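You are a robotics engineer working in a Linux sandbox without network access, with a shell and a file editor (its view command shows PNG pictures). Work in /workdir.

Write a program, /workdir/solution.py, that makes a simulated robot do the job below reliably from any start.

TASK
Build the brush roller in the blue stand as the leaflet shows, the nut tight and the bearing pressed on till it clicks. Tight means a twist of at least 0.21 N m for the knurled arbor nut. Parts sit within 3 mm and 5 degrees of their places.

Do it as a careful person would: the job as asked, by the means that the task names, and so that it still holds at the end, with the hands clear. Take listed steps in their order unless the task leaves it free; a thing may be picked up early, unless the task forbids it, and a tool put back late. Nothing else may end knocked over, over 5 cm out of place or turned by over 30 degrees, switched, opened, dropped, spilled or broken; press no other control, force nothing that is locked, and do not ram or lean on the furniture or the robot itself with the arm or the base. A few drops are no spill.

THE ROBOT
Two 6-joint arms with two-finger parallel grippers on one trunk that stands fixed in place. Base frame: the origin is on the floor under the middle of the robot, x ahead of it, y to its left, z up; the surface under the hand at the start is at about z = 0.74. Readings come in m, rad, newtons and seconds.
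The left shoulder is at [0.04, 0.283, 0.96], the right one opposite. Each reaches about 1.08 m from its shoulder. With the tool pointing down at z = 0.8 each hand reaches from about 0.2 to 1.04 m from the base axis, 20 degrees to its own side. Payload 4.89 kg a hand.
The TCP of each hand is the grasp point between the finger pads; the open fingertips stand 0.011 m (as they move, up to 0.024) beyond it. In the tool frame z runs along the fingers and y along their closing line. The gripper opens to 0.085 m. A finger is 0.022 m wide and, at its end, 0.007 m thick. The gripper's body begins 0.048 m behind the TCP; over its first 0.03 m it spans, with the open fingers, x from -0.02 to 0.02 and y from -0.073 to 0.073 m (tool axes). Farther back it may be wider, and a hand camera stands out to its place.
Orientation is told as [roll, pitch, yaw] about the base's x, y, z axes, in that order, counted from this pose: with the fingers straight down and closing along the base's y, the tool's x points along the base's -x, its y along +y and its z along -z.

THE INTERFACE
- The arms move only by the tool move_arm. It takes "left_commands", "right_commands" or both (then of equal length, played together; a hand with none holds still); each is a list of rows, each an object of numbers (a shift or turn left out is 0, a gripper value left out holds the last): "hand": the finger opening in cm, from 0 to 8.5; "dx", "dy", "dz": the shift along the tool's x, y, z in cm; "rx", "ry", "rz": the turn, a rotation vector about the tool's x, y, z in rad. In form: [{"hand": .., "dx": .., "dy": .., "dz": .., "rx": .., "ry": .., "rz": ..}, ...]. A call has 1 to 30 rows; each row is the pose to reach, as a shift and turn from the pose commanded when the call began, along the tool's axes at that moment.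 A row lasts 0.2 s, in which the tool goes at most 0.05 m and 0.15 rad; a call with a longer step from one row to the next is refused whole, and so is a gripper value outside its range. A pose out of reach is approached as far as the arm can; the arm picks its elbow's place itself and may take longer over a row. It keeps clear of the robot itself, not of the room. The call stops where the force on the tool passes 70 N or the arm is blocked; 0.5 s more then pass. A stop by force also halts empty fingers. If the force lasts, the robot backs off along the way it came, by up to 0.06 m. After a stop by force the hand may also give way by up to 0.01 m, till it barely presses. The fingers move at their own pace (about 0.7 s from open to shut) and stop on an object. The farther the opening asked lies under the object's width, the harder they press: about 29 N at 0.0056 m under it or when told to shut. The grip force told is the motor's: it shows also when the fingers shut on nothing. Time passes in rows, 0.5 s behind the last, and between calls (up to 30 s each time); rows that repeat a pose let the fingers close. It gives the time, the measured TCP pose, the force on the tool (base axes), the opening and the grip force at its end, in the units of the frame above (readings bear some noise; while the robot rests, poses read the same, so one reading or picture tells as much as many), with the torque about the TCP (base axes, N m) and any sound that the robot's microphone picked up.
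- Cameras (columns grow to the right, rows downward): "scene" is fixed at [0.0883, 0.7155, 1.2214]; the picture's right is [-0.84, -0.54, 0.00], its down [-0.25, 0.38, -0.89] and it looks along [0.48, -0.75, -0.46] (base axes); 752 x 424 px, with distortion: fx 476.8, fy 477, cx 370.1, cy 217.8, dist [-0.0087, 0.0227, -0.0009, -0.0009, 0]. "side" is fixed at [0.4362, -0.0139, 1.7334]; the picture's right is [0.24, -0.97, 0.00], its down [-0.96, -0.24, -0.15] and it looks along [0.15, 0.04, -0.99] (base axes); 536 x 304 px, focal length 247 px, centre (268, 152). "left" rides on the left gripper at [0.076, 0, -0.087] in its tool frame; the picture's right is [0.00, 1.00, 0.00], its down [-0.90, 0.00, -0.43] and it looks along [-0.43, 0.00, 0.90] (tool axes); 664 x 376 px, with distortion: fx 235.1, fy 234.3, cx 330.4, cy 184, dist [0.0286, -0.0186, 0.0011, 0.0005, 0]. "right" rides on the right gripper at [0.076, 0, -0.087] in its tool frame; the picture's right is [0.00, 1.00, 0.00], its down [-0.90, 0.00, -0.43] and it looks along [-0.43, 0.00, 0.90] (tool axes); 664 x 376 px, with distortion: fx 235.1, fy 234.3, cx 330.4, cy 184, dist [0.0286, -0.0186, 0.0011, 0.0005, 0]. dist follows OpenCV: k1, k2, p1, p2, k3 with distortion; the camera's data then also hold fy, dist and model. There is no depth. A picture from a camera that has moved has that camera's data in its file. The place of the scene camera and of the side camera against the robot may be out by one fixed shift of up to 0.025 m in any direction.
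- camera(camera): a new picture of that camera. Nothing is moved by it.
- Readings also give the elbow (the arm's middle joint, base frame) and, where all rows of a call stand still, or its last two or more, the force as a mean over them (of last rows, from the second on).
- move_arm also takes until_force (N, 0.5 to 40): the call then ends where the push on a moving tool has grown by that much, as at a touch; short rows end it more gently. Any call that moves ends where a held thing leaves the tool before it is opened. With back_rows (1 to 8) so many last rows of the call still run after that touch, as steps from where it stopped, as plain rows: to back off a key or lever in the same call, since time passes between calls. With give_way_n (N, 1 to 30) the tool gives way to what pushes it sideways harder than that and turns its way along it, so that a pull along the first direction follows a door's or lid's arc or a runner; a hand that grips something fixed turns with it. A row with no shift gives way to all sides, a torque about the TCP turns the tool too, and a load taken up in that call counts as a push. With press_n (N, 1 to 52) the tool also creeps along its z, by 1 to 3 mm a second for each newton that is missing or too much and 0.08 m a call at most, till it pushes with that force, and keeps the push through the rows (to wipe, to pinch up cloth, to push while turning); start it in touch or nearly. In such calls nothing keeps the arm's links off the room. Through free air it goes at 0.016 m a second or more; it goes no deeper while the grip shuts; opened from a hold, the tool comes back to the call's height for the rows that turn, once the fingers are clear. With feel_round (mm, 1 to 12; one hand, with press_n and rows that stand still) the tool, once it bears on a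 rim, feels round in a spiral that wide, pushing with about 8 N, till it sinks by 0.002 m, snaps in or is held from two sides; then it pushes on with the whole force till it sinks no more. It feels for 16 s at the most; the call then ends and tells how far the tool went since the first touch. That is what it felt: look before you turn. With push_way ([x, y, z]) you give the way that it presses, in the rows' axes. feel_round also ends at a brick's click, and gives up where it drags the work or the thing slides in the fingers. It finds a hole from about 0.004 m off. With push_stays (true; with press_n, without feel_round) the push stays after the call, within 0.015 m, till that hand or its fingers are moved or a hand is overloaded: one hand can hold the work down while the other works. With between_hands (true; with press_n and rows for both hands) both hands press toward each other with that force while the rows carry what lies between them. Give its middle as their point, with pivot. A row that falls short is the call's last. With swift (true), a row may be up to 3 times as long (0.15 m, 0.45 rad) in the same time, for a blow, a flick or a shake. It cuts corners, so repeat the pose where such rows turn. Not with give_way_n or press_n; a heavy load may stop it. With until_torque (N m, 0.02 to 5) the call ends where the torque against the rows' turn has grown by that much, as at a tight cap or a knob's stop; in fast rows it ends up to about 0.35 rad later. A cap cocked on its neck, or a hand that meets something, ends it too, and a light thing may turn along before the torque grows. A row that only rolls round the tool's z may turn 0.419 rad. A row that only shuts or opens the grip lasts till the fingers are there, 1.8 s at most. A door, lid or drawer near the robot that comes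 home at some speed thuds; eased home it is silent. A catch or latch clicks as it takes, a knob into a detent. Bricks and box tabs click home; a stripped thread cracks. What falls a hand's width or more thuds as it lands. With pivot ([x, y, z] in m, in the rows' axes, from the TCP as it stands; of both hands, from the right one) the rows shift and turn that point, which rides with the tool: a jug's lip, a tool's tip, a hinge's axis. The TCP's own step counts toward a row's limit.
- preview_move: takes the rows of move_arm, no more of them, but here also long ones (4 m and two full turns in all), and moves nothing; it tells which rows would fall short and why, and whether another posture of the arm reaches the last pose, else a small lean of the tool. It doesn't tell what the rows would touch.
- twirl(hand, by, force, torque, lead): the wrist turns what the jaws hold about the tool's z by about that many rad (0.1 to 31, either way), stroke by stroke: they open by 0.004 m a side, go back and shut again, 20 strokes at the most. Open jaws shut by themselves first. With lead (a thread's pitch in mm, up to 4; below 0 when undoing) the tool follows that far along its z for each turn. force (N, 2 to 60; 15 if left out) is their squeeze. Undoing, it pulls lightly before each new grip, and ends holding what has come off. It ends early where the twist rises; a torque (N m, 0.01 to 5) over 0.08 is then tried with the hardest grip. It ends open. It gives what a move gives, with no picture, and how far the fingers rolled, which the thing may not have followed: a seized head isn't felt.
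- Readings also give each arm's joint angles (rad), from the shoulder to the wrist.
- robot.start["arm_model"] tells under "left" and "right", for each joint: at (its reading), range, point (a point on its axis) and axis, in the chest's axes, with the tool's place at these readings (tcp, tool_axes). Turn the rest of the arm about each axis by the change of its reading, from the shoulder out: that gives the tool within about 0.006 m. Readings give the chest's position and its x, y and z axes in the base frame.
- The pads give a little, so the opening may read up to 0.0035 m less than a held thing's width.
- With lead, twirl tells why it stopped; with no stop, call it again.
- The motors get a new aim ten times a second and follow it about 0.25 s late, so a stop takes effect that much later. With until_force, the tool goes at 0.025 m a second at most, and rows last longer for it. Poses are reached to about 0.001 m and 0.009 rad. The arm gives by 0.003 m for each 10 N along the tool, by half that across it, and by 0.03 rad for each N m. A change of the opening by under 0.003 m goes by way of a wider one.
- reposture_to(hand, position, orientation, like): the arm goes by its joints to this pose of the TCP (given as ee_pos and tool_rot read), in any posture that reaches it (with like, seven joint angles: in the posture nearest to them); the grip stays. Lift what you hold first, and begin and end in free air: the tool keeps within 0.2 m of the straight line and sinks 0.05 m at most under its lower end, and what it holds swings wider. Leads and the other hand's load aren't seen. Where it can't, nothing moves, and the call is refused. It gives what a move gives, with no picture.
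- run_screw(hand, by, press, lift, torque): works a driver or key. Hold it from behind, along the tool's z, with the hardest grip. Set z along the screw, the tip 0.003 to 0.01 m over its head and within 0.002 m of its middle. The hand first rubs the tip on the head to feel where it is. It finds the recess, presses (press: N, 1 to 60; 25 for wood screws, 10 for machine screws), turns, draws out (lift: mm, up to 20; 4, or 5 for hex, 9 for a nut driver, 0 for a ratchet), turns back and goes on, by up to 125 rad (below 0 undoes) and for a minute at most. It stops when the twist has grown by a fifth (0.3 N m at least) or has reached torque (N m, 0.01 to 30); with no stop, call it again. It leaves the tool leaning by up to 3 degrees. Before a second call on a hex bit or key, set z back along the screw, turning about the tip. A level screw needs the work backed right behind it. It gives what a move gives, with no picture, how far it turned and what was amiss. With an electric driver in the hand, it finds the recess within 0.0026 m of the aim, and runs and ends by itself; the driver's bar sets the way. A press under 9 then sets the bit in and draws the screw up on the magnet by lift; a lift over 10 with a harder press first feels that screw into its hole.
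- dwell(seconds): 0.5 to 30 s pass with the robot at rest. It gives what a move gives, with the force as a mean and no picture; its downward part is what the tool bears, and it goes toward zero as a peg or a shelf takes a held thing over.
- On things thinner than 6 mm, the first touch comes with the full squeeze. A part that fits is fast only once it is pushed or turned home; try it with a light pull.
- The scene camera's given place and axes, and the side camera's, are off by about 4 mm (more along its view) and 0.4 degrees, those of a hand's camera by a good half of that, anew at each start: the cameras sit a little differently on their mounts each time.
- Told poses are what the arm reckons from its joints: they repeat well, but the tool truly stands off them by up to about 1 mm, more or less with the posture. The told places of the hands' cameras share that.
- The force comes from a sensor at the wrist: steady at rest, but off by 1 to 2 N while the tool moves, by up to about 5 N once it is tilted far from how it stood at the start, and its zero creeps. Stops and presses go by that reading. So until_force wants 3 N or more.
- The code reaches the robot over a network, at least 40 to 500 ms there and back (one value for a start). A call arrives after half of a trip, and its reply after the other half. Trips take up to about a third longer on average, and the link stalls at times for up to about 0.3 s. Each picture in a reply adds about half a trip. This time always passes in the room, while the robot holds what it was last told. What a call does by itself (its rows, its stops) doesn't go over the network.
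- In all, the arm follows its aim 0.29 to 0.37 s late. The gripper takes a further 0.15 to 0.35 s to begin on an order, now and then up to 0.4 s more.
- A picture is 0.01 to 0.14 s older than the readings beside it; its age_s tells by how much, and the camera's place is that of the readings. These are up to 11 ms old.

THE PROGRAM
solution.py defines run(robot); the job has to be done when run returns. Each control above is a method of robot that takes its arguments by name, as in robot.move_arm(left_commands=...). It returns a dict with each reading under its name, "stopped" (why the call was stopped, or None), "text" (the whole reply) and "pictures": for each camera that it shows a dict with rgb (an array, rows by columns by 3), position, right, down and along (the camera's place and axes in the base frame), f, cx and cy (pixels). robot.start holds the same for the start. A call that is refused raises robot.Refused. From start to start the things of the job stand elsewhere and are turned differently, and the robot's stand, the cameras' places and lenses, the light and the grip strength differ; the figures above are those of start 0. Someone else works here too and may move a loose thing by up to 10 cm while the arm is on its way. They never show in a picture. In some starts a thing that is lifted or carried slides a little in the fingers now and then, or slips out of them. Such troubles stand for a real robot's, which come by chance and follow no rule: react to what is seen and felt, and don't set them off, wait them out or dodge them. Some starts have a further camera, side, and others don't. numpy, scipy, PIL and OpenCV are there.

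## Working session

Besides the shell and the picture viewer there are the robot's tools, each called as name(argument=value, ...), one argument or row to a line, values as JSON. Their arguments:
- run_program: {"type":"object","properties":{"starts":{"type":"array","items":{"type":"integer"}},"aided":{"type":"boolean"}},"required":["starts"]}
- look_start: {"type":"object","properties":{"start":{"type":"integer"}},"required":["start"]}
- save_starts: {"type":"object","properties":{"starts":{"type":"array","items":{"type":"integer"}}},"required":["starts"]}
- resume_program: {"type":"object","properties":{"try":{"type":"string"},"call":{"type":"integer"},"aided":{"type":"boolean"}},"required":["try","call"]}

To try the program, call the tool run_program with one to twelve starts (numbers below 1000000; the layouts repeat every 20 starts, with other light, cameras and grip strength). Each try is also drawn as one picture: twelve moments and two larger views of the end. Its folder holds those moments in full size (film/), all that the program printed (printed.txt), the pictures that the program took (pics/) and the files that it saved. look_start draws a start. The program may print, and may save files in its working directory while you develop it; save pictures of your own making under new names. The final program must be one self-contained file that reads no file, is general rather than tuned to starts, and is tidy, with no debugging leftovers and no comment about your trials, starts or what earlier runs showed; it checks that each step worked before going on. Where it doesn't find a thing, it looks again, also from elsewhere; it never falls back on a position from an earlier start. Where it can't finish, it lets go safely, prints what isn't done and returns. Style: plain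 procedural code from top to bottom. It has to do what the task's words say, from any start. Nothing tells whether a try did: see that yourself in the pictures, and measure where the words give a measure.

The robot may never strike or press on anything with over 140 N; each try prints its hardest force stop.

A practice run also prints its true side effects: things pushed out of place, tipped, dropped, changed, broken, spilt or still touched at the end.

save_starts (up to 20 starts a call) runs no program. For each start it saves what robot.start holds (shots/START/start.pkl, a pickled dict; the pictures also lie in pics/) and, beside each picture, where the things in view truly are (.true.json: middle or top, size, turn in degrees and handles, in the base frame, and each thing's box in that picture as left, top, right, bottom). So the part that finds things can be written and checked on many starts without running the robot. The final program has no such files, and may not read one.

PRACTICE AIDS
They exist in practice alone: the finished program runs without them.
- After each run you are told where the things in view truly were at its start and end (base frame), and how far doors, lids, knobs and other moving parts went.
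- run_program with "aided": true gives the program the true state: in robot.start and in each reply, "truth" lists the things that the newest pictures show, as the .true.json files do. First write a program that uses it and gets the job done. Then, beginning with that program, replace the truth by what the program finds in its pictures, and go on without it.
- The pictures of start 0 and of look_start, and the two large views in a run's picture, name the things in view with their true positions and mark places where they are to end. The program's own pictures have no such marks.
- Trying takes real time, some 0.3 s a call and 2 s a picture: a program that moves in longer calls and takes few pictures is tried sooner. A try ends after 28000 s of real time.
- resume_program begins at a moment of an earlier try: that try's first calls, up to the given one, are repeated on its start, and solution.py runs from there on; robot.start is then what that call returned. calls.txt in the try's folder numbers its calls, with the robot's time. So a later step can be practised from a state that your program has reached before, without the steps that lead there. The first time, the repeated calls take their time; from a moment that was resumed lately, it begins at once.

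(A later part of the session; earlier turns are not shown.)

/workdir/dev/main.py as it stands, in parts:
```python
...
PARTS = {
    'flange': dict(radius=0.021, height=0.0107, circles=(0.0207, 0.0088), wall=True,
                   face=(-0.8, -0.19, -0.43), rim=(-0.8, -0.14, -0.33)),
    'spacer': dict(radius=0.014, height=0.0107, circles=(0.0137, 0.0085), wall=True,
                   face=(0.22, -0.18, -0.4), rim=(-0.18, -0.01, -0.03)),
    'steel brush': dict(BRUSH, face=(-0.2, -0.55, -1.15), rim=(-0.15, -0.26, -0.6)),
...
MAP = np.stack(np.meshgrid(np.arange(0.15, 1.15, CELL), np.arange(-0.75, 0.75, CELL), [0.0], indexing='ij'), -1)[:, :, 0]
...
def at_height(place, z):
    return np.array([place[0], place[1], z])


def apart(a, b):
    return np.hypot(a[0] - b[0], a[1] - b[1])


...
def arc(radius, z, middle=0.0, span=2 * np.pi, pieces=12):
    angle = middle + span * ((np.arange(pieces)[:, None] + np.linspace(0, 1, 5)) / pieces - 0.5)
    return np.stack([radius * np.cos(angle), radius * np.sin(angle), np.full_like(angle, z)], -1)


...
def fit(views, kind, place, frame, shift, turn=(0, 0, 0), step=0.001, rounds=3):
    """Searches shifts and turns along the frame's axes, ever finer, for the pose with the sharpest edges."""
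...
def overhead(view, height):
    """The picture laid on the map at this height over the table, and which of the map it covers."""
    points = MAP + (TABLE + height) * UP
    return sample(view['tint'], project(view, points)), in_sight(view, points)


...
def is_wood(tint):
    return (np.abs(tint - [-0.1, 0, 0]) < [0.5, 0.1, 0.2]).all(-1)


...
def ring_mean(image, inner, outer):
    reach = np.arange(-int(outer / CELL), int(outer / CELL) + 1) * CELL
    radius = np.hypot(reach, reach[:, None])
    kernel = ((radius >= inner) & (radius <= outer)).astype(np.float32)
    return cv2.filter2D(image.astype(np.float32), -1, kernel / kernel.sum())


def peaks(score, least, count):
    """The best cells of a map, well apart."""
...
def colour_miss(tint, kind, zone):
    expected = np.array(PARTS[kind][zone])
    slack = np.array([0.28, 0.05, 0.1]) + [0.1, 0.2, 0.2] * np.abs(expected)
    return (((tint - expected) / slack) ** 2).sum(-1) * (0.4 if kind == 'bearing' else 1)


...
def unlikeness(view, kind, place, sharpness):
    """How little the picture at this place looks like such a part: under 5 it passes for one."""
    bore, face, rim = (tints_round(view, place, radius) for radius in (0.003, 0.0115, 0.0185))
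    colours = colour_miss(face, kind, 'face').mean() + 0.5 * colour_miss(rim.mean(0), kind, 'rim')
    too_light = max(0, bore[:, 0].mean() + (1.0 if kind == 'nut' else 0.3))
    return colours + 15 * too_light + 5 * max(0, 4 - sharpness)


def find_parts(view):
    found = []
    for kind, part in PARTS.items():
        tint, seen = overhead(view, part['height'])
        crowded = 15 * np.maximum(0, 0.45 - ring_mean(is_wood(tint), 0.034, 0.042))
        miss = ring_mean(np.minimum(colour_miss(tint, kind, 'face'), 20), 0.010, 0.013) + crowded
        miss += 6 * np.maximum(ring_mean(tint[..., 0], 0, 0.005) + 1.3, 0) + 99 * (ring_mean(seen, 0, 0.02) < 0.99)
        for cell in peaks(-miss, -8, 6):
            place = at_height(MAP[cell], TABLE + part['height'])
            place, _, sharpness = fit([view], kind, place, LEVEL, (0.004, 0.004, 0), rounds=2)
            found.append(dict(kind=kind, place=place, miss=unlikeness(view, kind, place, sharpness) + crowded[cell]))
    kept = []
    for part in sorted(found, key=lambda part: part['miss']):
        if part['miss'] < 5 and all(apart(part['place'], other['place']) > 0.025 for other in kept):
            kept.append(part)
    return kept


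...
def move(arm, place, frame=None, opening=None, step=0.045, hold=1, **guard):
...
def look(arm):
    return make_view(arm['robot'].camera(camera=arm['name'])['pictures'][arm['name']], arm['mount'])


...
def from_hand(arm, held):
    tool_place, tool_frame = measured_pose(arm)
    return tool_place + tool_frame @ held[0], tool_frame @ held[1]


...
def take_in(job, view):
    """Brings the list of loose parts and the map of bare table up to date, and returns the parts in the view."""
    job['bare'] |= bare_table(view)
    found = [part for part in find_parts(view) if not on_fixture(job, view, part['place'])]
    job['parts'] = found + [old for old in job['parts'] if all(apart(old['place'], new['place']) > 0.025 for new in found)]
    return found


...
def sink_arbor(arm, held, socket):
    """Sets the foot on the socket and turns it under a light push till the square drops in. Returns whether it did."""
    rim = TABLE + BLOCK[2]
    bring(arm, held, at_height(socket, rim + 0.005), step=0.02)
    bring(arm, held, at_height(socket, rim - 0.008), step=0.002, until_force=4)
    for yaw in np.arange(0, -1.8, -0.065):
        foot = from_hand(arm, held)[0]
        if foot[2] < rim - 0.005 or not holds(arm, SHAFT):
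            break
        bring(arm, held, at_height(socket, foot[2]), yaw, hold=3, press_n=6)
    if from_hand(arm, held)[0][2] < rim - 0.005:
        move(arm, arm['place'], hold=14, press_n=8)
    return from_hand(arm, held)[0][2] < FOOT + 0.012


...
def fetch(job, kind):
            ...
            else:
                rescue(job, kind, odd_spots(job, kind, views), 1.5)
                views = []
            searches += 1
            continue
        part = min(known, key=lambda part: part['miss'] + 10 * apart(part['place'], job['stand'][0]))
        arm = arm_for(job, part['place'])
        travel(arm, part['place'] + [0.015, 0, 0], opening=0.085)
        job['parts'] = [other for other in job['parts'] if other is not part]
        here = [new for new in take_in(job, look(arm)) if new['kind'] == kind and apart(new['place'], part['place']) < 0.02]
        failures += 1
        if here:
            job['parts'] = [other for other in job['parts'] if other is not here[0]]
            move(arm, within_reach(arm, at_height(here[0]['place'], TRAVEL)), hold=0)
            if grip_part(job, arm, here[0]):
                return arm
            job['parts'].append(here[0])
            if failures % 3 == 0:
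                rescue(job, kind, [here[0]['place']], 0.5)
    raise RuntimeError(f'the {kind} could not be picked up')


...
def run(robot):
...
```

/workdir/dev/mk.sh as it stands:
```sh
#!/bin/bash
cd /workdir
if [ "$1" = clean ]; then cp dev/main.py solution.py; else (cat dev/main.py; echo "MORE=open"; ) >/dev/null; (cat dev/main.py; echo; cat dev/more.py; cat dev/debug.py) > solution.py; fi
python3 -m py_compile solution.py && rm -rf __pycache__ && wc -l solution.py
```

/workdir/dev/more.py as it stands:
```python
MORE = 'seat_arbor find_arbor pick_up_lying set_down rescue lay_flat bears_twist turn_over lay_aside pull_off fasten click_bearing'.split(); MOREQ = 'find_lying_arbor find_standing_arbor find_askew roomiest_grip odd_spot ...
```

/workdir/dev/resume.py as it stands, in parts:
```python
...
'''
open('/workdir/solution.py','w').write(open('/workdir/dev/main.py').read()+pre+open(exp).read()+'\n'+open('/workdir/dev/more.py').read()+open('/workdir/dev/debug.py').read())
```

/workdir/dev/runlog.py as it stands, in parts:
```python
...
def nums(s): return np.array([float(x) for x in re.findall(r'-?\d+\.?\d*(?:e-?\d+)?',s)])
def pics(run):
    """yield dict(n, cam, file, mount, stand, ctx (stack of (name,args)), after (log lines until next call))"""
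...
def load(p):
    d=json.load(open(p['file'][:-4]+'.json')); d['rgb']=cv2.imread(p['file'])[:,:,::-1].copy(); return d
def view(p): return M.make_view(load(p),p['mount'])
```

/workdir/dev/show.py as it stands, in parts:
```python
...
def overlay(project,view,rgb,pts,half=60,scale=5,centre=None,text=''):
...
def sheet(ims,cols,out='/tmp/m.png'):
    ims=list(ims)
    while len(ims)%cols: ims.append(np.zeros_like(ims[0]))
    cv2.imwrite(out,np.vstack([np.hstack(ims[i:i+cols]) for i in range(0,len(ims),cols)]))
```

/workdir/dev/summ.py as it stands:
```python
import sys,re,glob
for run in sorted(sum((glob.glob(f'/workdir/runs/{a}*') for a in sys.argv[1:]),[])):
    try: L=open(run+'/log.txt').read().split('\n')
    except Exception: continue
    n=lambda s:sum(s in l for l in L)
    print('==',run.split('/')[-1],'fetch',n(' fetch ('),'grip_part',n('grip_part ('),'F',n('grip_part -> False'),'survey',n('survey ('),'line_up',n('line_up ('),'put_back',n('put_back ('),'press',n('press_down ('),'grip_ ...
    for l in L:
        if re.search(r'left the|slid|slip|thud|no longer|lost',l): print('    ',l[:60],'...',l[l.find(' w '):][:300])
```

View /tmp/m.png

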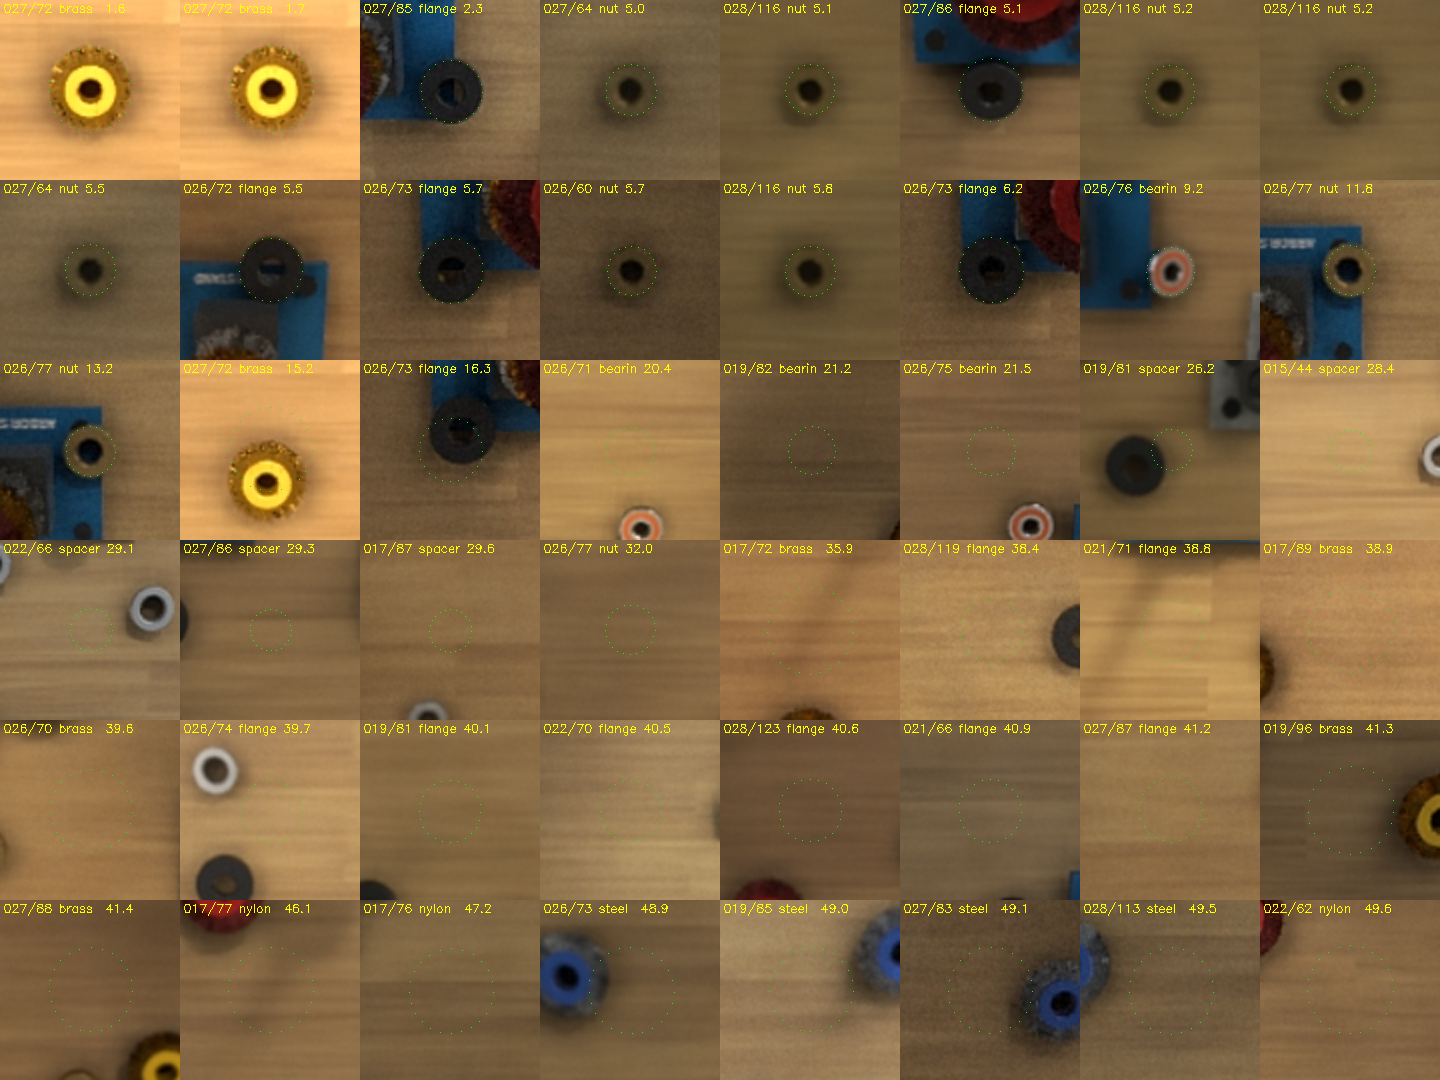

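```bash
cd /workdir && python3 - <<'E'
p='dev/main.py'; s=open(p).read()
def rep(a,b):
    global s
    assert s.count(a)==1,(s.count(a),a)
    s=s.replace(a,b)
rep('''def find_parts(view):
    found = []
''','''def find_parts(view, known):
    """The parts that lie flat in the view. Where one is known to lie, less likeness will do."""
    found = []
''')
rep('''        if part['miss'] < 5 and all(apart(part['place'], other['place']) > 0.025 for other in kept):
''','''        familiar = any(old['kind'] == part['kind'] and apart(old['place'], part['place']) < 0.012 for old in known)
        if part['miss'] < (9 if familiar else 5) and all(apart(part['place'], other['place']) > 0.025 for other in kept):
''')
rep("for part in find_parts(view) if not","for part in find_parts(view, job['parts']) if not")
rep('''        job['parts'] = [other for other in job['parts'] if other is not part]
        here = [new for new in take_in(job, look(arm)) if new['kind'] == kind and apart(new['place'], part['place']) < 0.02]
        failures += 1
        if here:
            job['parts'] = [other for other in job['parts'] if other is not here[0]]
            move(''','''        here = [new for new in take_in(job, look(arm)) if new['kind'] == kind and apart(new['place'], part['place']) < 0.02]
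        job['parts'] = [other for other in job['parts'] if all(other is not sought for sought in (part, *here))]
        failures += 1
        if here:
            move(''')
rep('''    if from_hand(arm, held)[0][2] < rim - 0.005:
        move(arm, arm['place'], hold=14''','''    if from_hand(arm, held)[0][2] < rim - 0.003:
        move(arm, arm['place'], hold=14''')
open(p,'w').write(s)
E
cat > dev/t_nutfp.py <<'E'
import sys; sys.path.insert(0,'dev')
import runlog as R, main as M, numpy as np, cv2, glob, re, show as S, pickle
from multiprocessing import Pool
def cands(view,kind):
    part=M.PARTS[kind]
    tint, seen = M.overhead(view, part['height'])
    crowded = 15 * np.maximum(0, 0.45 - M.ring_mean(M.is_wood(tint), 0.034, 0.042))
    miss = M.ring_mean(np.minimum(M.colour_miss(tint, kind, 'face'), 20), 0.010, 0.013) + crowded
    miss += 6 * np.maximum(M.ring_mean(tint[..., 0], 0, 0.005) + 1.3, 0) + 99 * (M.ring_mean(seen, 0, 0.02) < 0.99)
    for cell in M.peaks(-miss, -8, 6):
        place = M.at_height(M.MAP[cell], M.TABLE + part['height'])
        place, _, s = M.fit([view], kind, place, M.LEVEL, (0.004, 0.004, 0), rounds=2)
        yield place,s,M.unlikeness(view,kind,place,9)+crowded[cell]
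def one(run):
    out=[]; nut=None
    for p in R.pics(run):
        for a in p['after']:
            m=re.match(r'TRUTH knurled.*?\[([^\]]*)\] yaw',a)
            if m: nut=R.nums(m[1])
        if not p['ctx'] or not p['ctx'][-1].startswith(('fetch','survey')): continue
        v=R.view(p)
        for pl,s,u in cands(v,'nut'):
            if u+5*max(0,3-s)<6:
                true=nut is not None and M.apart(nut,pl)<.012
                im=None if true else S.overlay(M.project,v,R.load(p)['rgb'],pl+M.arc(.0165,0),half=45,scale=2,text='%s s%.1f u%.1f'%(run[:3]+'/'+run[9:],s,u))
                out.append((run,p['n'],true,pl,s,u,im))
    return out
runs=[r.split('/')[-1] for r in sorted(glob.glob('runs/0*')) if glob.glob(r+'/log.txt') and r[5:8] in ('017','019','022','026','027')]
with Pool(2) as pool: res=sum(pool.map(one,runs),[])
for need in (4,3.6,3.3,3):
    print(need,'true',sum(r[2] and r[5]+5*max(0,need-r[4])<5 for r in res),'of',sum(r[2] for r in res),'false',sum(not r[2] and r[5]+5*max(0,need-r[4])<5 for r in res))
F=sorted([r for r in res if not r[2]],key=lambda r:r[5]+5*max(0,3.5-r[4]))[:48]
if F: S.sheet([r[-1] for r in F],8)
E
time python3 dev/t_nutfp.py
```

```text
4 true 620 of 646 false 1
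3.6 true 631 of 646 false 1
3.3 true 633 of 646 false 1
3 true 637 of 646 false 1
real	5m23.707s
user	9m4.406s
sys	0m46.675s
```

View /tmp/m.png

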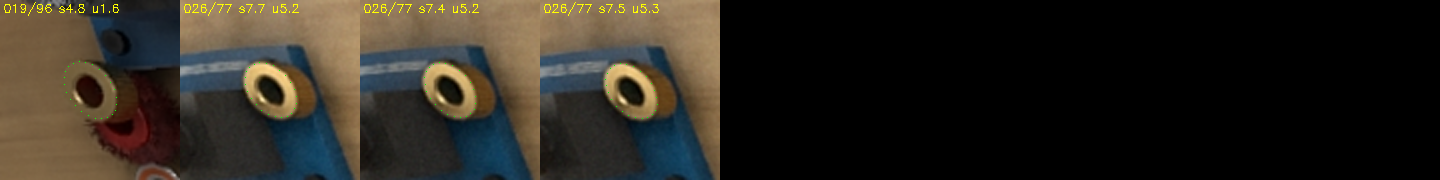

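```bash
cd /workdir && python3 - <<'E'
p='dev/main.py'; s=open(p).read()
def rep(a,b):
    global s
    assert s.count(a)==1,(s.count(a),a)
    s=s.replace(a,b)
rep('''    too_light = max(0, bore[:, 0].mean() + (1.0 if kind == 'nut' else 0.3))
    return colours + 15 * too_light + 5 * max(0, 4 - sharpness)
''','''    # The nut is much like the wood: its outline may hardly show, but its bore must.
    darkness, least_sharpness = (1.0, 3.2) if kind == 'nut' else (0.3, 4.0)
    return colours + 15 * max(0, bore[:, 0].mean() + darkness) + 5 * max(0, least_sharpness - sharpness)
''')
open(p,'w').write(s)
E
grep -n "find_parts" dev/main.py dev/debug.py dev/more.py; dev/mk.sh
```

```text
dev/main.py:328:def find_parts(view, known):
dev/main.py:686:    found = [part for part in find_parts(view, job['parts']) if not on_fixture(job, view, part['place'])]
1317 solution.py
```

run_program(
  starts=[124,125,126,127,128,129,130,131,132,133,134,135],
  aided=false,
)

```text
start 124: the program ran to its end; ended at 533 s after 299 calls; force stops 0; side effects: none; picture: runs/029_start124/film.png
truly, at the start (base frame, m): arbor middle [0.72, 0.16, 0.839], turned -78.0 degrees; arbor flange middle [0.78, -0.051, 0.745], turned 32.0 degrees; steel wheel brush middle [0.658, -0.093, 0.75], turned -68.0 degrees; spacer ring middle [0.698, 0.316, 0.745], turned 164.0 degrees; brass wheel brush middle [0.528, -0.037, 0.75], turned -59.0 degrees; spacer ring middle [0.655, 0.39, 0.745], turned -105.0 degrees; nylon wheel brush middle [0.725, -0.35, 0.75], turned 140.0 degrees; arbor flange middle [0.82, 0.109, 0.745], turned -73.0 degrees; knurled arbor nut middle [0.728, -0.202, 0.747], turned -171.0 degrees; ball bearing middle [0.489, -0.239, 0.745], turned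 -101.0 degrees
truly, at the end (base frame, m): arbor middle [0.65, 0.0, 0.849], turned -90.0 degrees; arbor flange middle [0.65, 0.0, 0.803], turned 30.0 degrees; steel wheel brush middle [0.65, 0.0, 0.819], turned -156.0 degrees; spacer ring middle [0.65, 0.0, 0.835], turned 167.0 degrees; brass wheel brush middle [0.65, 0.0, 0.851], turned -59.0 degrees; spacer ring middle [0.65, 0.0, 0.867], turned -111.0 degrees; nylon wheel brush middle [0.65, 0.0, 0.882], turned 134.0 degrees; arbor flange middle [0.65, 0.0, 0.898], turned -79.0 degrees; knurled arbor nut middle [0.65, 0.0, 0.911], turned 153.0 degrees; ball bearing middle [0.65, 0.0, 0.927], turned -102.0 degrees
The brush roller is built.
sim time 533.2

start 125: the program ran to its end; ended at 680 s after 338 calls; force stops 0; side effects: none; picture: runs/029_start125/film.png
truly, at the start (base frame, m): arbor middle [0.77, 0.21, 0.839], turned -78.0 degrees; arbor flange middle [0.838, 0.035, 0.745], turned 74.0 degrees; steel wheel brush middle [0.871, -0.06, 0.75], turned 133.0 degrees; spacer ring middle [0.86, 0.12, 0.745], turned -121.0 degrees; brass wheel brush middle [0.797, -0.329, 0.75], turned -32.0 degrees; spacer ring middle [0.547, 0.107, 0.745], turned -53.0 degrees; nylon wheel brush middle [0.625, -0.155, 0.75], turned -54.0 degrees; arbor flange middle [0.786, 0.328, 0.745], turned -48.0 degrees; knurled arbor nut middle [0.695, -0.077, 0.747], turned -118.0 degrees; ball bearing middle [0.787, -0.188, 0.745], turned -55.0 degrees
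truly, at the end (base frame, m): arbor middle [0.7, 0.05, 0.849], turned -92.0 degrees; arbor flange middle [0.7, 0.05, 0.803], turned 77.0 degrees; steel wheel brush middle [0.7, 0.05, 0.819], turned 129.0 degrees; spacer ring middle [0.7, 0.05, 0.835], turned 36.0 degrees; brass wheel brush middle [0.7, 0.05, 0.851], turned -44.0 degrees; spacer ring middle [0.7, 0.05, 0.867], turned -61.0 degrees; nylon wheel brush middle [0.7, 0.05, 0.882], turned -71.0 degrees; arbor flange middle [0.7, 0.05, 0.898], turned -62.0 degrees; knurled arbor nut middle [0.7, 0.05, 0.911], turned -157.0 degrees; ball bearing middle [0.7, 0.05, 0.927], turned -57.0 degrees
The brush roller is built.
sim time 679.9

start 126: the program ran to its end; ended at 795 s after 363 calls; force stops 0; side effects: none; picture: runs/029_start126/film.png
truly, at the start (base frame, m): arbor middle [0.67, 0.26, 0.839], turned -78.0 degrees; arbor flange middle [0.503, -0.024, 0.745], turned -121.0 degrees; steel wheel brush middle [0.442, -0.322, 0.75], turned 100.0 degrees; spacer ring middle [0.696, 0.178, 0.745], turned -85.0 degrees; brass wheel brush middle [0.754, 0.095, 0.75], turned 126.0 degrees; spacer ring middle [0.744, 0.301, 0.745], turned 82.0 degrees; nylon wheel brush middle [0.509, -0.149, 0.75], turned -148.0 degrees; arbor flange middle [0.569, 0.397, 0.745], turned 88.0 degrees; knurled arbor nut middle [0.81, -0.315, 0.747], turned -94.0 degrees; ball bearing middle [0.691, -0.094, 0.745], turned 50.0 degrees
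truly, at the end (base frame, m): arbor middle [0.6, 0.1, 0.849], turned -90.0 degrees; arbor flange middle [0.6, 0.1, 0.803], turned -130.0 degrees; steel wheel brush middle [0.6, 0.1, 0.819], turned 94.0 degrees; spacer ring middle [0.6, 0.1, 0.835], turned -89.0 degrees; brass wheel brush middle [0.6, 0.1, 0.851], turned 113.0 degrees; spacer ring middle [0.6, 0.1, 0.867], turned 62.0 degrees; nylon wheel brush middle [0.6, 0.1, 0.882], turned -163.0 degrees; arbor flange middle [0.6, 0.1, 0.898], turned 69.0 degrees; knurled arbor nut middle [0.6, 0.1, 0.911], turned -125.0 degrees; ball bearing middle [0.6, 0.1, 0.927], turned 50.0 degrees
The brush roller is built.
sim time 795.1

start 127: the program ran to its end; ended at 613 s after 376 calls; force stops 0; side effects: none; picture: runs/029_start127/film.png
truly, at the start (base frame, m): arbor middle [0.72, 0.26, 0.839], turned -78.0 degrees; arbor flange middle [0.61, 0.384, 0.745], turned 100.0 degrees; steel wheel brush middle [0.728, 0.092, 0.75], turned 52.0 degrees; spacer ring middle [0.73, 0.434, 0.745], turned -63.0 degrees; brass wheel brush middle [0.822, 0.005, 0.75], turned 18.0 degrees; spacer ring middle [0.823, 0.292, 0.745], turned 35.0 degrees; nylon wheel brush middle [0.592, -0.069, 0.75], turned -70.0 degrees; arbor flange middle [0.826, 0.206, 0.745], turned 119.0 degrees; knurled arbor nut middle [0.69, -0.143, 0.747], turned 53.0 degrees; ball bearing middle [0.663, -0.285, 0.745], turned 27.0 degrees
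truly, at the end (base frame, m): arbor middle [0.65, 0.1, 0.849], turned -89.0 degrees; arbor flange middle [0.65, 0.1, 0.898], turned 90.0 degrees; steel wheel brush middle [0.65, 0.1, 0.819], turned -124.0 degrees; spacer ring middle [0.65, 0.1, 0.867], turned -73.0 degrees; brass wheel brush middle [0.65, 0.1, 0.851], turned 11.0 degrees; spacer ring middle [0.65, 0.1, 0.835], turned 34.0 degrees; nylon wheel brush middle [0.65, 0.1, 0.882], turned -78.0 degrees; arbor flange middle [0.65, 0.1, 0.803], turned 115.0 degrees; knurled arbor nut middle [0.65, 0.1, 0.911], turned 29.0 degrees; ball bearing middle [0.65, 0.1, 0.927], turned -7.0 degrees
The brush roller is built.
sim time 613.2

start 128: the program ran to its end; ended at 642 s after 356 calls; force stops 0; side effects: none; picture: runs/029_start128/film.png
truly, at the start (base frame, m): arbor middle [0.67, 0.21, 0.839], turned -78.0 degrees; arbor flange middle [0.728, -0.026, 0.745], turned -40.0 degrees; steel wheel brush middle [0.477, -0.034, 0.75], turned 136.0 degrees; spacer ring middle [0.645, 0.421, 0.745], turned 30.0 degrees; brass wheel brush middle [0.642, -0.182, 0.75], turned -22.0 degrees; spacer ring middle [0.806, 0.061, 0.745], turned 55.0 degrees; nylon wheel brush middle [0.397, -0.177, 0.75], turned -94.0 degrees; arbor flange middle [0.519, 0.258, 0.745], turned 51.0 degrees; knurled arbor nut middle [0.727, -0.194, 0.747], turned -63.0 degrees; ball bearing middle [0.621, -0.088, 0.745], turned -69.0 degrees
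truly, at the end (base frame, m): arbor middle [0.6, 0.05, 0.849], turned -88.0 degrees; arbor flange middle [0.6, 0.051, 0.803], turned -48.0 degrees; steel wheel brush middle [0.6, 0.05, 0.819], turned 131.0 degrees; spacer ring middle [0.6, 0.05, 0.867], turned -27.0 degrees; brass wheel brush middle [0.6, 0.05, 0.851], turned -30.0 degrees; spacer ring middle [0.6, 0.05, 0.835], turned 38.0 degrees; nylon wheel brush middle [0.6, 0.05, 0.882], turned -110.0 degrees; arbor flange middle [0.6, 0.05, 0.898], turned 27.0 degrees; knurled arbor nut middle [0.6, 0.05, 0.911], turned -100.0 degrees; ball bearing middle [0.6, 0.05, 0.927], turned -72.0 degrees
The brush roller is built.
sim time 642.3

start 129: the program ran to its end; ended at 661 s after 362 calls; force stops 0; side effects: none; picture: runs/029_start129/film.png
truly, at the start (base frame, m): arbor middle [0.72, 0.21, 0.839], turned -78.0 degrees; arbor flange middle [0.627, 0.292, 0.745], turned 161.0 degrees; steel wheel brush middle [0.54, -0.266, 0.75], turned 65.0 degrees; spacer ring middle [0.818, 0.056, 0.745], turned -158.0 degrees; brass wheel brush middle [0.498, 0.09, 0.75], turned 120.0 degrees; spacer ring middle [0.584, 0.226, 0.745], turned 75.0 degrees; nylon wheel brush middle [0.793, -0.113, 0.75], turned -86.0 degrees; arbor flange middle [0.866, 0.338, 0.745], turned 128.0 degrees; knurled arbor nut middle [0.647, -0.178, 0.747], turned 124.0 degrees; ball bearing middle [0.726, -0.034, 0.745], turned -156.0 degrees
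truly, at the end (base frame, m): arbor middle [0.65, 0.05, 0.849], turned -88.0 degrees; arbor flange middle [0.65, 0.05, 0.803], turned 158.0 degrees; steel wheel brush middle [0.65, 0.05, 0.819], turned 51.0 degrees; spacer ring middle [0.65, 0.05, 0.835], turned -174.0 degrees; brass wheel brush middle [0.65, 0.05, 0.851], turned 110.0 degrees; spacer ring middle [0.65, 0.05, 0.867], turned 60.0 degrees; nylon wheel brush middle [0.65, 0.05, 0.882], turned -105.0 degrees; arbor flange middle [0.65, 0.05, 0.898], turned 121.0 degrees; knurled arbor nut middle [0.65, 0.05, 0.911], turned 84.0 degrees; ball bearing middle [0.65, 0.05, 0.927], turned 92.0 degrees
The brush roller is built.
sim time 660.7

start 130: the program ran to its end; ended at 551 s after 296 calls; force stops 0; side effects: none; picture: runs/029_start130/film.png
truly, at the start (base frame, m): arbor middle [0.72, 0.11, 0.839], turned -78.0 degrees; arbor flange middle [0.536, 0.104, 0.745], turned 42.0 degrees; steel wheel brush middle [0.783, -0.197, 0.75], turned -136.0 degrees; spacer ring middle [0.75, 0.258, 0.745], turned 159.0 degrees; brass wheel brush middle [0.612, -0.184, 0.75], turned 96.0 degrees; spacer ring middle [0.522, 0.01, 0.745], turned 135.0 degrees; nylon wheel brush middle [0.565, -0.278, 0.75], turned -6.0 degrees; arbor flange middle [0.762, -0.027, 0.745], turned -159.0 degrees; knurled arbor nut middle [0.649, -0.262, 0.747], turned -92.0 degrees; ball bearing middle [0.703, -0.37, 0.745], turned 19.0 degrees
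truly, at the end (base frame, m): arbor middle [0.65, -0.05, 0.849], turned -90.0 degrees; arbor flange middle [0.65, -0.05, 0.803], turned 43.0 degrees; steel wheel brush middle [0.65, -0.05, 0.819], turned -140.0 degrees; spacer ring middle [0.65, -0.05, 0.867], turned 160.0 degrees; brass wheel brush middle [0.65, -0.05, 0.851], turned 94.0 degrees; spacer ring middle [0.65, -0.05, 0.835], turned 129.0 degrees; nylon wheel brush middle [0.65, -0.05, 0.882], turned -15.0 degrees; arbor flange middle [0.65, -0.05, 0.898], turned -124.0 degrees; knurled arbor nut middle [0.65, -0.05, 0.911], turned -125.0 degrees; ball bearing middle [0.65, -0.05, 0.927], turned 21.0 degrees
The brush roller is built.
sim time 550.7

start 131: the program ran to its end; ended at 611 s after 361 calls; force stops 0; side effects: none; picture: runs/029_start131/film.png
truly, at the start (base frame, m): arbor middle [0.67, 0.16, 0.839], turned -78.0 degrees; arbor flange middle [0.704, -0.032, 0.745], turned -84.0 degrees; steel wheel brush middle [0.41, -0.038, 0.75], turned 46.0 degrees; spacer ring middle [0.556, 0.124, 0.745], turned 99.0 degrees; brass wheel brush middle [0.507, -0.039, 0.75], turned 117.0 degrees; spacer ring middle [0.481, 0.129, 0.745], turned -107.0 degrees; nylon wheel brush middle [0.558, -0.361, 0.75], turned 109.0 degrees; arbor flange middle [0.714, 0.063, 0.745], turned 58.0 degrees; knurled arbor nut middle [0.653, -0.176, 0.747], turned -53.0 degrees; ball bearing middle [0.505, -0.239, 0.745], turned 123.0 degrees; leaflet middle [0.894, 0.013, 0.873], turned -87.0 degrees; supply carton middle [1.025, -0.51, 0.79], turned -94.0 degrees
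truly, at the end (base frame, m): arbor middle [0.6, 0.0, 0.849], turned -88.0 degrees; arbor flange middle [0.6, 0.0, 0.803], turned -106.0 degrees; steel wheel brush middle [0.6, 0.0, 0.819], turned 46.0 degrees; spacer ring middle [0.6, 0.0, 0.835], turned 111.0 degrees; brass wheel brush middle [0.6, 0.0, 0.851], turned 113.0 degrees; spacer ring middle [0.6, 0.0, 0.867], turned -113.0 degrees; nylon wheel brush middle [0.6, 0.0, 0.882], turned 94.0 degrees; arbor flange middle [0.6, 0.0, 0.898], turned 63.0 degrees; knurled arbor nut middle [0.6, 0.0, 0.911], turned -82.0 degrees; ball bearing middle [0.6, 0.0, 0.927], turned 135.0 degrees
The brush roller is built.
sim time 610.6

start 132: the program ran to its end; ended at 623 s after 350 calls; force stops 0; side effects: none; picture: runs/029_start132/film.png
truly, at the start (base frame, m): arbor middle [0.72, 0.11, 0.839], turned -78.0 degrees; arbor flange middle [0.565, 0.184, 0.745], turned 164.0 degrees; steel wheel brush middle [0.696, -0.313, 0.75], turned -97.0 degrees; spacer ring middle [0.841, 0.041, 0.745], turned 70.0 degrees; brass wheel brush middle [0.796, -0.141, 0.75], turned -98.0 degrees; spacer ring middle [0.715, 0.295, 0.745], turned -86.0 degrees; nylon wheel brush middle [0.501, -0.381, 0.75], turned 74.0 degrees; arbor flange middle [0.797, 0.183, 0.745], turned 131.0 degrees; knurled arbor nut middle [0.86, -0.335, 0.747], turned 75.0 degrees; ball bearing middle [0.504, -0.125, 0.745], turned 169.0 degrees
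truly, at the end (base frame, m): arbor middle [0.65, -0.05, 0.849], turned -88.0 degrees; arbor flange middle [0.65, -0.05, 0.803], turned 170.0 degrees; steel wheel brush middle [0.65, -0.05, 0.819], turned -100.0 degrees; spacer ring middle [0.65, -0.05, 0.835], turned 73.0 degrees; brass wheel brush middle [0.65, -0.05, 0.851], turned -108.0 degrees; spacer ring middle [0.65, -0.05, 0.867], turned -98.0 degrees; nylon wheel brush middle [0.65, -0.05, 0.882], turned 60.0 degrees; arbor flange middle [0.65, -0.05, 0.898], turned 116.0 degrees; knurled arbor nut middle [0.65, -0.05, 0.911], turned 35.0 degrees; ball bearing middle [0.65, -0.05, 0.927], turned 166.0 degrees
The brush roller is built.
sim time 623.0

start 133: the program ran to its end; ended at 644 s after 351 calls; force stops 0; side effects: none; picture: runs/029_start133/film.png
truly, at the start (base frame, m): arbor middle [0.72, 0.26, 0.839], turned -78.0 degrees; arbor flange middle [0.501, 0.236, 0.745], turned -13.0 degrees; steel wheel brush middle [0.839, -0.059, 0.75], turned 136.0 degrees; spacer ring middle [0.571, 0.088, 0.745], turned -179.0 degrees; brass wheel brush middle [0.728, -0.056, 0.75], turned -156.0 degrees; spacer ring middle [0.673, 0.499, 0.745], turned 168.0 degrees; nylon wheel brush middle [0.699, -0.223, 0.75], turned 144.0 degrees; arbor flange middle [0.605, 0.319, 0.745], turned -55.0 degrees; knurled arbor nut middle [0.808, 0.092, 0.747], turned -57.0 degrees; ball bearing middle [0.613, 0.003, 0.745], turned -101.0 degrees
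truly, at the end (base frame, m): arbor middle [0.65, 0.1, 0.849], turned -92.0 degrees; arbor flange middle [0.65, 0.1, 0.898], turned -31.0 degrees; steel wheel brush middle [0.65, 0.1, 0.819], turned 133.0 degrees; spacer ring middle [0.65, 0.1, 0.835], turned 155.0 degrees; brass wheel brush middle [0.65, 0.1, 0.851], turned -167.0 degrees; spacer ring middle [0.65, 0.1, 0.867], turned 152.0 degrees; nylon wheel brush middle [0.65, 0.101, 0.882], turned 128.0 degrees; arbor flange middle [0.65, 0.1, 0.803], turned -52.0 degrees; knurled arbor nut middle [0.65, 0.1, 0.911], turned -83.0 degrees; ball bearing middle [0.65, 0.1, 0.927], turned -172.0 degrees
The brush roller is built.
sim time 643.4

start 134: the program ran to its end; ended at 613 s after 337 calls; force stops 0; side effects: none; picture: runs/029_start134/film.png
truly, at the start (base frame, m): arbor middle [0.72, 0.26, 0.839], turned -78.0 degrees; arbor flange middle [0.541, 0.128, 0.745], turned -121.0 degrees; steel wheel brush middle [0.805, 0.134, 0.75], turned 41.0 degrees; spacer ring middle [0.572, 0.222, 0.745], turned -76.0 degrees; brass wheel brush middle [0.547, -0.01, 0.75], turned 78.0 degrees; spacer ring middle [0.733, 0.184, 0.745], turned -17.0 degrees; nylon wheel brush middle [0.592, -0.209, 0.75], turned -92.0 degrees; arbor flange middle [0.628, 0.429, 0.745], turned -35.0 degrees; knurled arbor nut middle [0.769, -0.309, 0.747], turned 35.0 degrees; ball bearing middle [0.83, -0.079, 0.745], turned 55.0 degrees
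truly, at the end (base frame, m): arbor middle [0.65, 0.1, 0.849], turned -92.0 degrees; arbor flange middle [0.65, 0.1, 0.803], turned -143.0 degrees; steel wheel brush middle [0.65, 0.1, 0.819], turned 35.0 degrees; spacer ring middle [0.65, 0.1, 0.867], turned -82.0 degrees; brass wheel brush middle [0.65, 0.1, 0.851], turned 74.0 degrees; spacer ring middle [0.65, 0.1, 0.835], turned 98.0 degrees; nylon wheel brush middle [0.65, 0.1, 0.882], turned -102.0 degrees; arbor flange middle [0.65, 0.1, 0.898], turned -48.0 degrees; knurled arbor nut middle [0.65, 0.1, 0.911], turned 6.0 degrees; ball bearing middle [0.65, 0.1, 0.927], turned -153.0 degrees
The brush roller is built.
sim time 612.5

start 135: the program ran to its end; ended at 643 s after 327 calls; force stops 0; side effects: none; picture: runs/029_start135/film.png
truly, at the start (base frame, m): arbor middle [0.67, 0.21, 0.839], turned -78.0 degrees; arbor flange middle [0.567, 0.189, 0.745], turned 102.0 degrees; steel wheel brush middle [0.474, 0.032, 0.75], turned 145.0 degrees; spacer ring middle [0.629, 0.155, 0.745], turned -176.0 degrees; brass wheel brush middle [0.612, -0.154, 0.75], turned -17.0 degrees; spacer ring middle [0.441, 0.104, 0.745], turned -101.0 degrees; nylon wheel brush middle [0.528, -0.223, 0.75], turned -169.0 degrees; arbor flange middle [0.784, 0.022, 0.745], turned 91.0 degrees; knurled arbor nut middle [0.726, -0.322, 0.747], turned 129.0 degrees; ball bearing middle [0.513, -0.062, 0.745], turned -159.0 degrees; supply carton middle [1.025, -0.46, 0.79], turned -94.0 degrees; leaflet middle [0.965, -0.02, 0.873], turned -92.0 degrees
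truly, at the end (base frame, m): arbor middle [0.6, 0.05, 0.849], turned -90.0 degrees; arbor flange middle [0.6, 0.05, 0.803], turned 103.0 degrees; steel wheel brush middle [0.6, 0.05, 0.819], turned 133.0 degrees; spacer ring middle [0.6, 0.05, 0.835], turned -79.0 degrees; brass wheel brush middle [0.6, 0.05, 0.851], turned -27.0 degrees; spacer ring middle [0.6, 0.05, 0.867], turned -120.0 degrees; nylon wheel brush middle [0.6, 0.05, 0.882], turned 174.0 degrees; arbor flange middle [0.6, 0.05, 0.898], turned 76.0 degrees; knurled arbor nut middle [0.6, 0.05, 0.911], turned 82.0 degrees; ball bearing middle [0.6, 0.05, 0.927], turned -162.0 degrees
The brush roller is built.
sim time 642.5
```

```bash
cd /workdir && cp dev/main.py dev/v6.py && python3 dev/summ.py 029 | cut -c1-300; grep -c -E "rescue \(" runs/029*/log.txt; grep -l "turn_over" runs/029*/log.txt
```

```text
== 029_start124 fetch 9 grip_part 9 F 0 survey 1 line_up 9 put_back 0 press 1 grip_arbor 1 sink 1 feel 0 nut ['True'] conf []
== 029_start125 fetch 9 grip_part 10 F 1 survey 1 line_up 9 put_back 0 press 1 grip_arbor 1 sink 1 feel 0 nut ['True'] conf []
== 029_start126 fetch 10 grip_part 10 F 0 survey 1 line_up 10 put_back 0 press 1 grip_arbor 1 sink 1 feel 0 nut ['True'] conf []
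      195.1        #92 move_ r [ 441.2 -322.2  985.8] [0.  0.  0. ...  w 53.7 0.8  heard: thud
      196.2        #93 move_ r [ 441.6 -321.3  985.3] [0.1 0.  0. ...  w 0.0 16.2  stopped in row 1 (right hand): the held thing left the tool; the commanded pose is now the measured one
== 029_start127 fetch 11 grip_part 11 F 0 survey 1 line_up 11 put_back 0 press 1 grip_arbor 1 sink 1 feel 0 nut ['True'] conf []
      552.7          #335 move_ r [ 662.8 -286.7  928.1] [ 0.   0 ...  w 0.0 16.1  stopped in row 7 (right hand): the held thing left the tool; the commanded pose is now the measured one
      571.5          #349 move_ r [687.9   7.2 989.4] [-0.3  0.   ...  w 0.0 14.8  heard: thud | stopped in row 9 (right hand): the held thing left the tool; the commanded pose is now the measured one
== 029_start128 fetch 10 grip_part 10 F 0 survey 1 line_up 10 put_back 0 press 1 grip_arbor 1 sink 1 feel 0 nut ['True'] conf []
      263.6        #149 move_ l [644.1 420.2 984.4] [0.  0.  1.6] ...  w 0.0 26.7  heard: thud
== 029_start129 fetch 10 grip_part 10 F 0 survey 1 line_up 10 put_back 0 press 1 grip_arbor 1 sink 1 feel 0 nut ['True'] conf []
      340.9        #185 move_ l [865.8 338.3 985.2] [-0.1  0.2 -1 ...  w 0.0 22.6  stopped in row 7 (left hand): the held thing left the tool; the commanded pose is now the measured one
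== 029_start130 fetch 9 grip_part 9 F 0 survey 1 line_up 9 put_back 0 press 1 grip_arbor 1 sink 1 feel 0 nut ['True'] conf []
== 029_start131 fetch 9 grip_part 10 F 1 survey 1 line_up 9 put_back 0 press 0 grip_arbor 1 sink 1 feel 1 nut ['True'] conf []
== 029_start132 fetch 9 grip_part 9 F 0 survey 1 line_up 9 put_back 0 press 1 grip_arbor 1 sink 1 feel 0 nut ['True'] conf []
== 029_start133 fetch 9 grip_part 9 F 0 survey 1 line_up 9 put_back 0 press 1 grip_arbor 1 sink 1 feel 0 nut ['True'] conf []
== 029_start134 fetch 11 grip_part 11 F 0 survey 2 line_up 11 put_back 0 press 1 grip_arbor 1 sink 1 feel 0 nut ['True'] conf []
      121.5        #73 move_ l [541.  128.8 985.2] [0.2 0.  0. ]  ...  w 41.6 0.0  heard: thud
      122.7        #74 move_ l [562.4 125.4 985.7] [ 0.2 -0.1  0. ...  w 0.0 34.5  stopped in row 3 (left hand): the held thing left the tool; the commanded pose is now the measured one
      544.5          #295 move_ r [694.1 100.7 989.5] [-0.1 -0.1  ...  w 0.0 34.1  heard: thud
== 029_start135 fetch 9 grip_part 9 F 0 survey 1 line_up 9 put_back 0 press 1 grip_arbor 1 sink 1 feel 0 nut ['True'] conf []
runs/029_start124/log.txt:0
runs/029_start125/log.txt:0
runs/029_start126/log.txt:0
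runs/029_start127/log.txt:0
runs/029_start128/log.txt:0
runs/029_start129/log.txt:0
runs/029_start130/log.txt:0
runs/029_start131/log.txt:0
runs/029_start132/log.txt:0
runs/029_start133/log.txt:0
runs/029_start134/log.txt:0
runs/029_start135/log.txt:0
```

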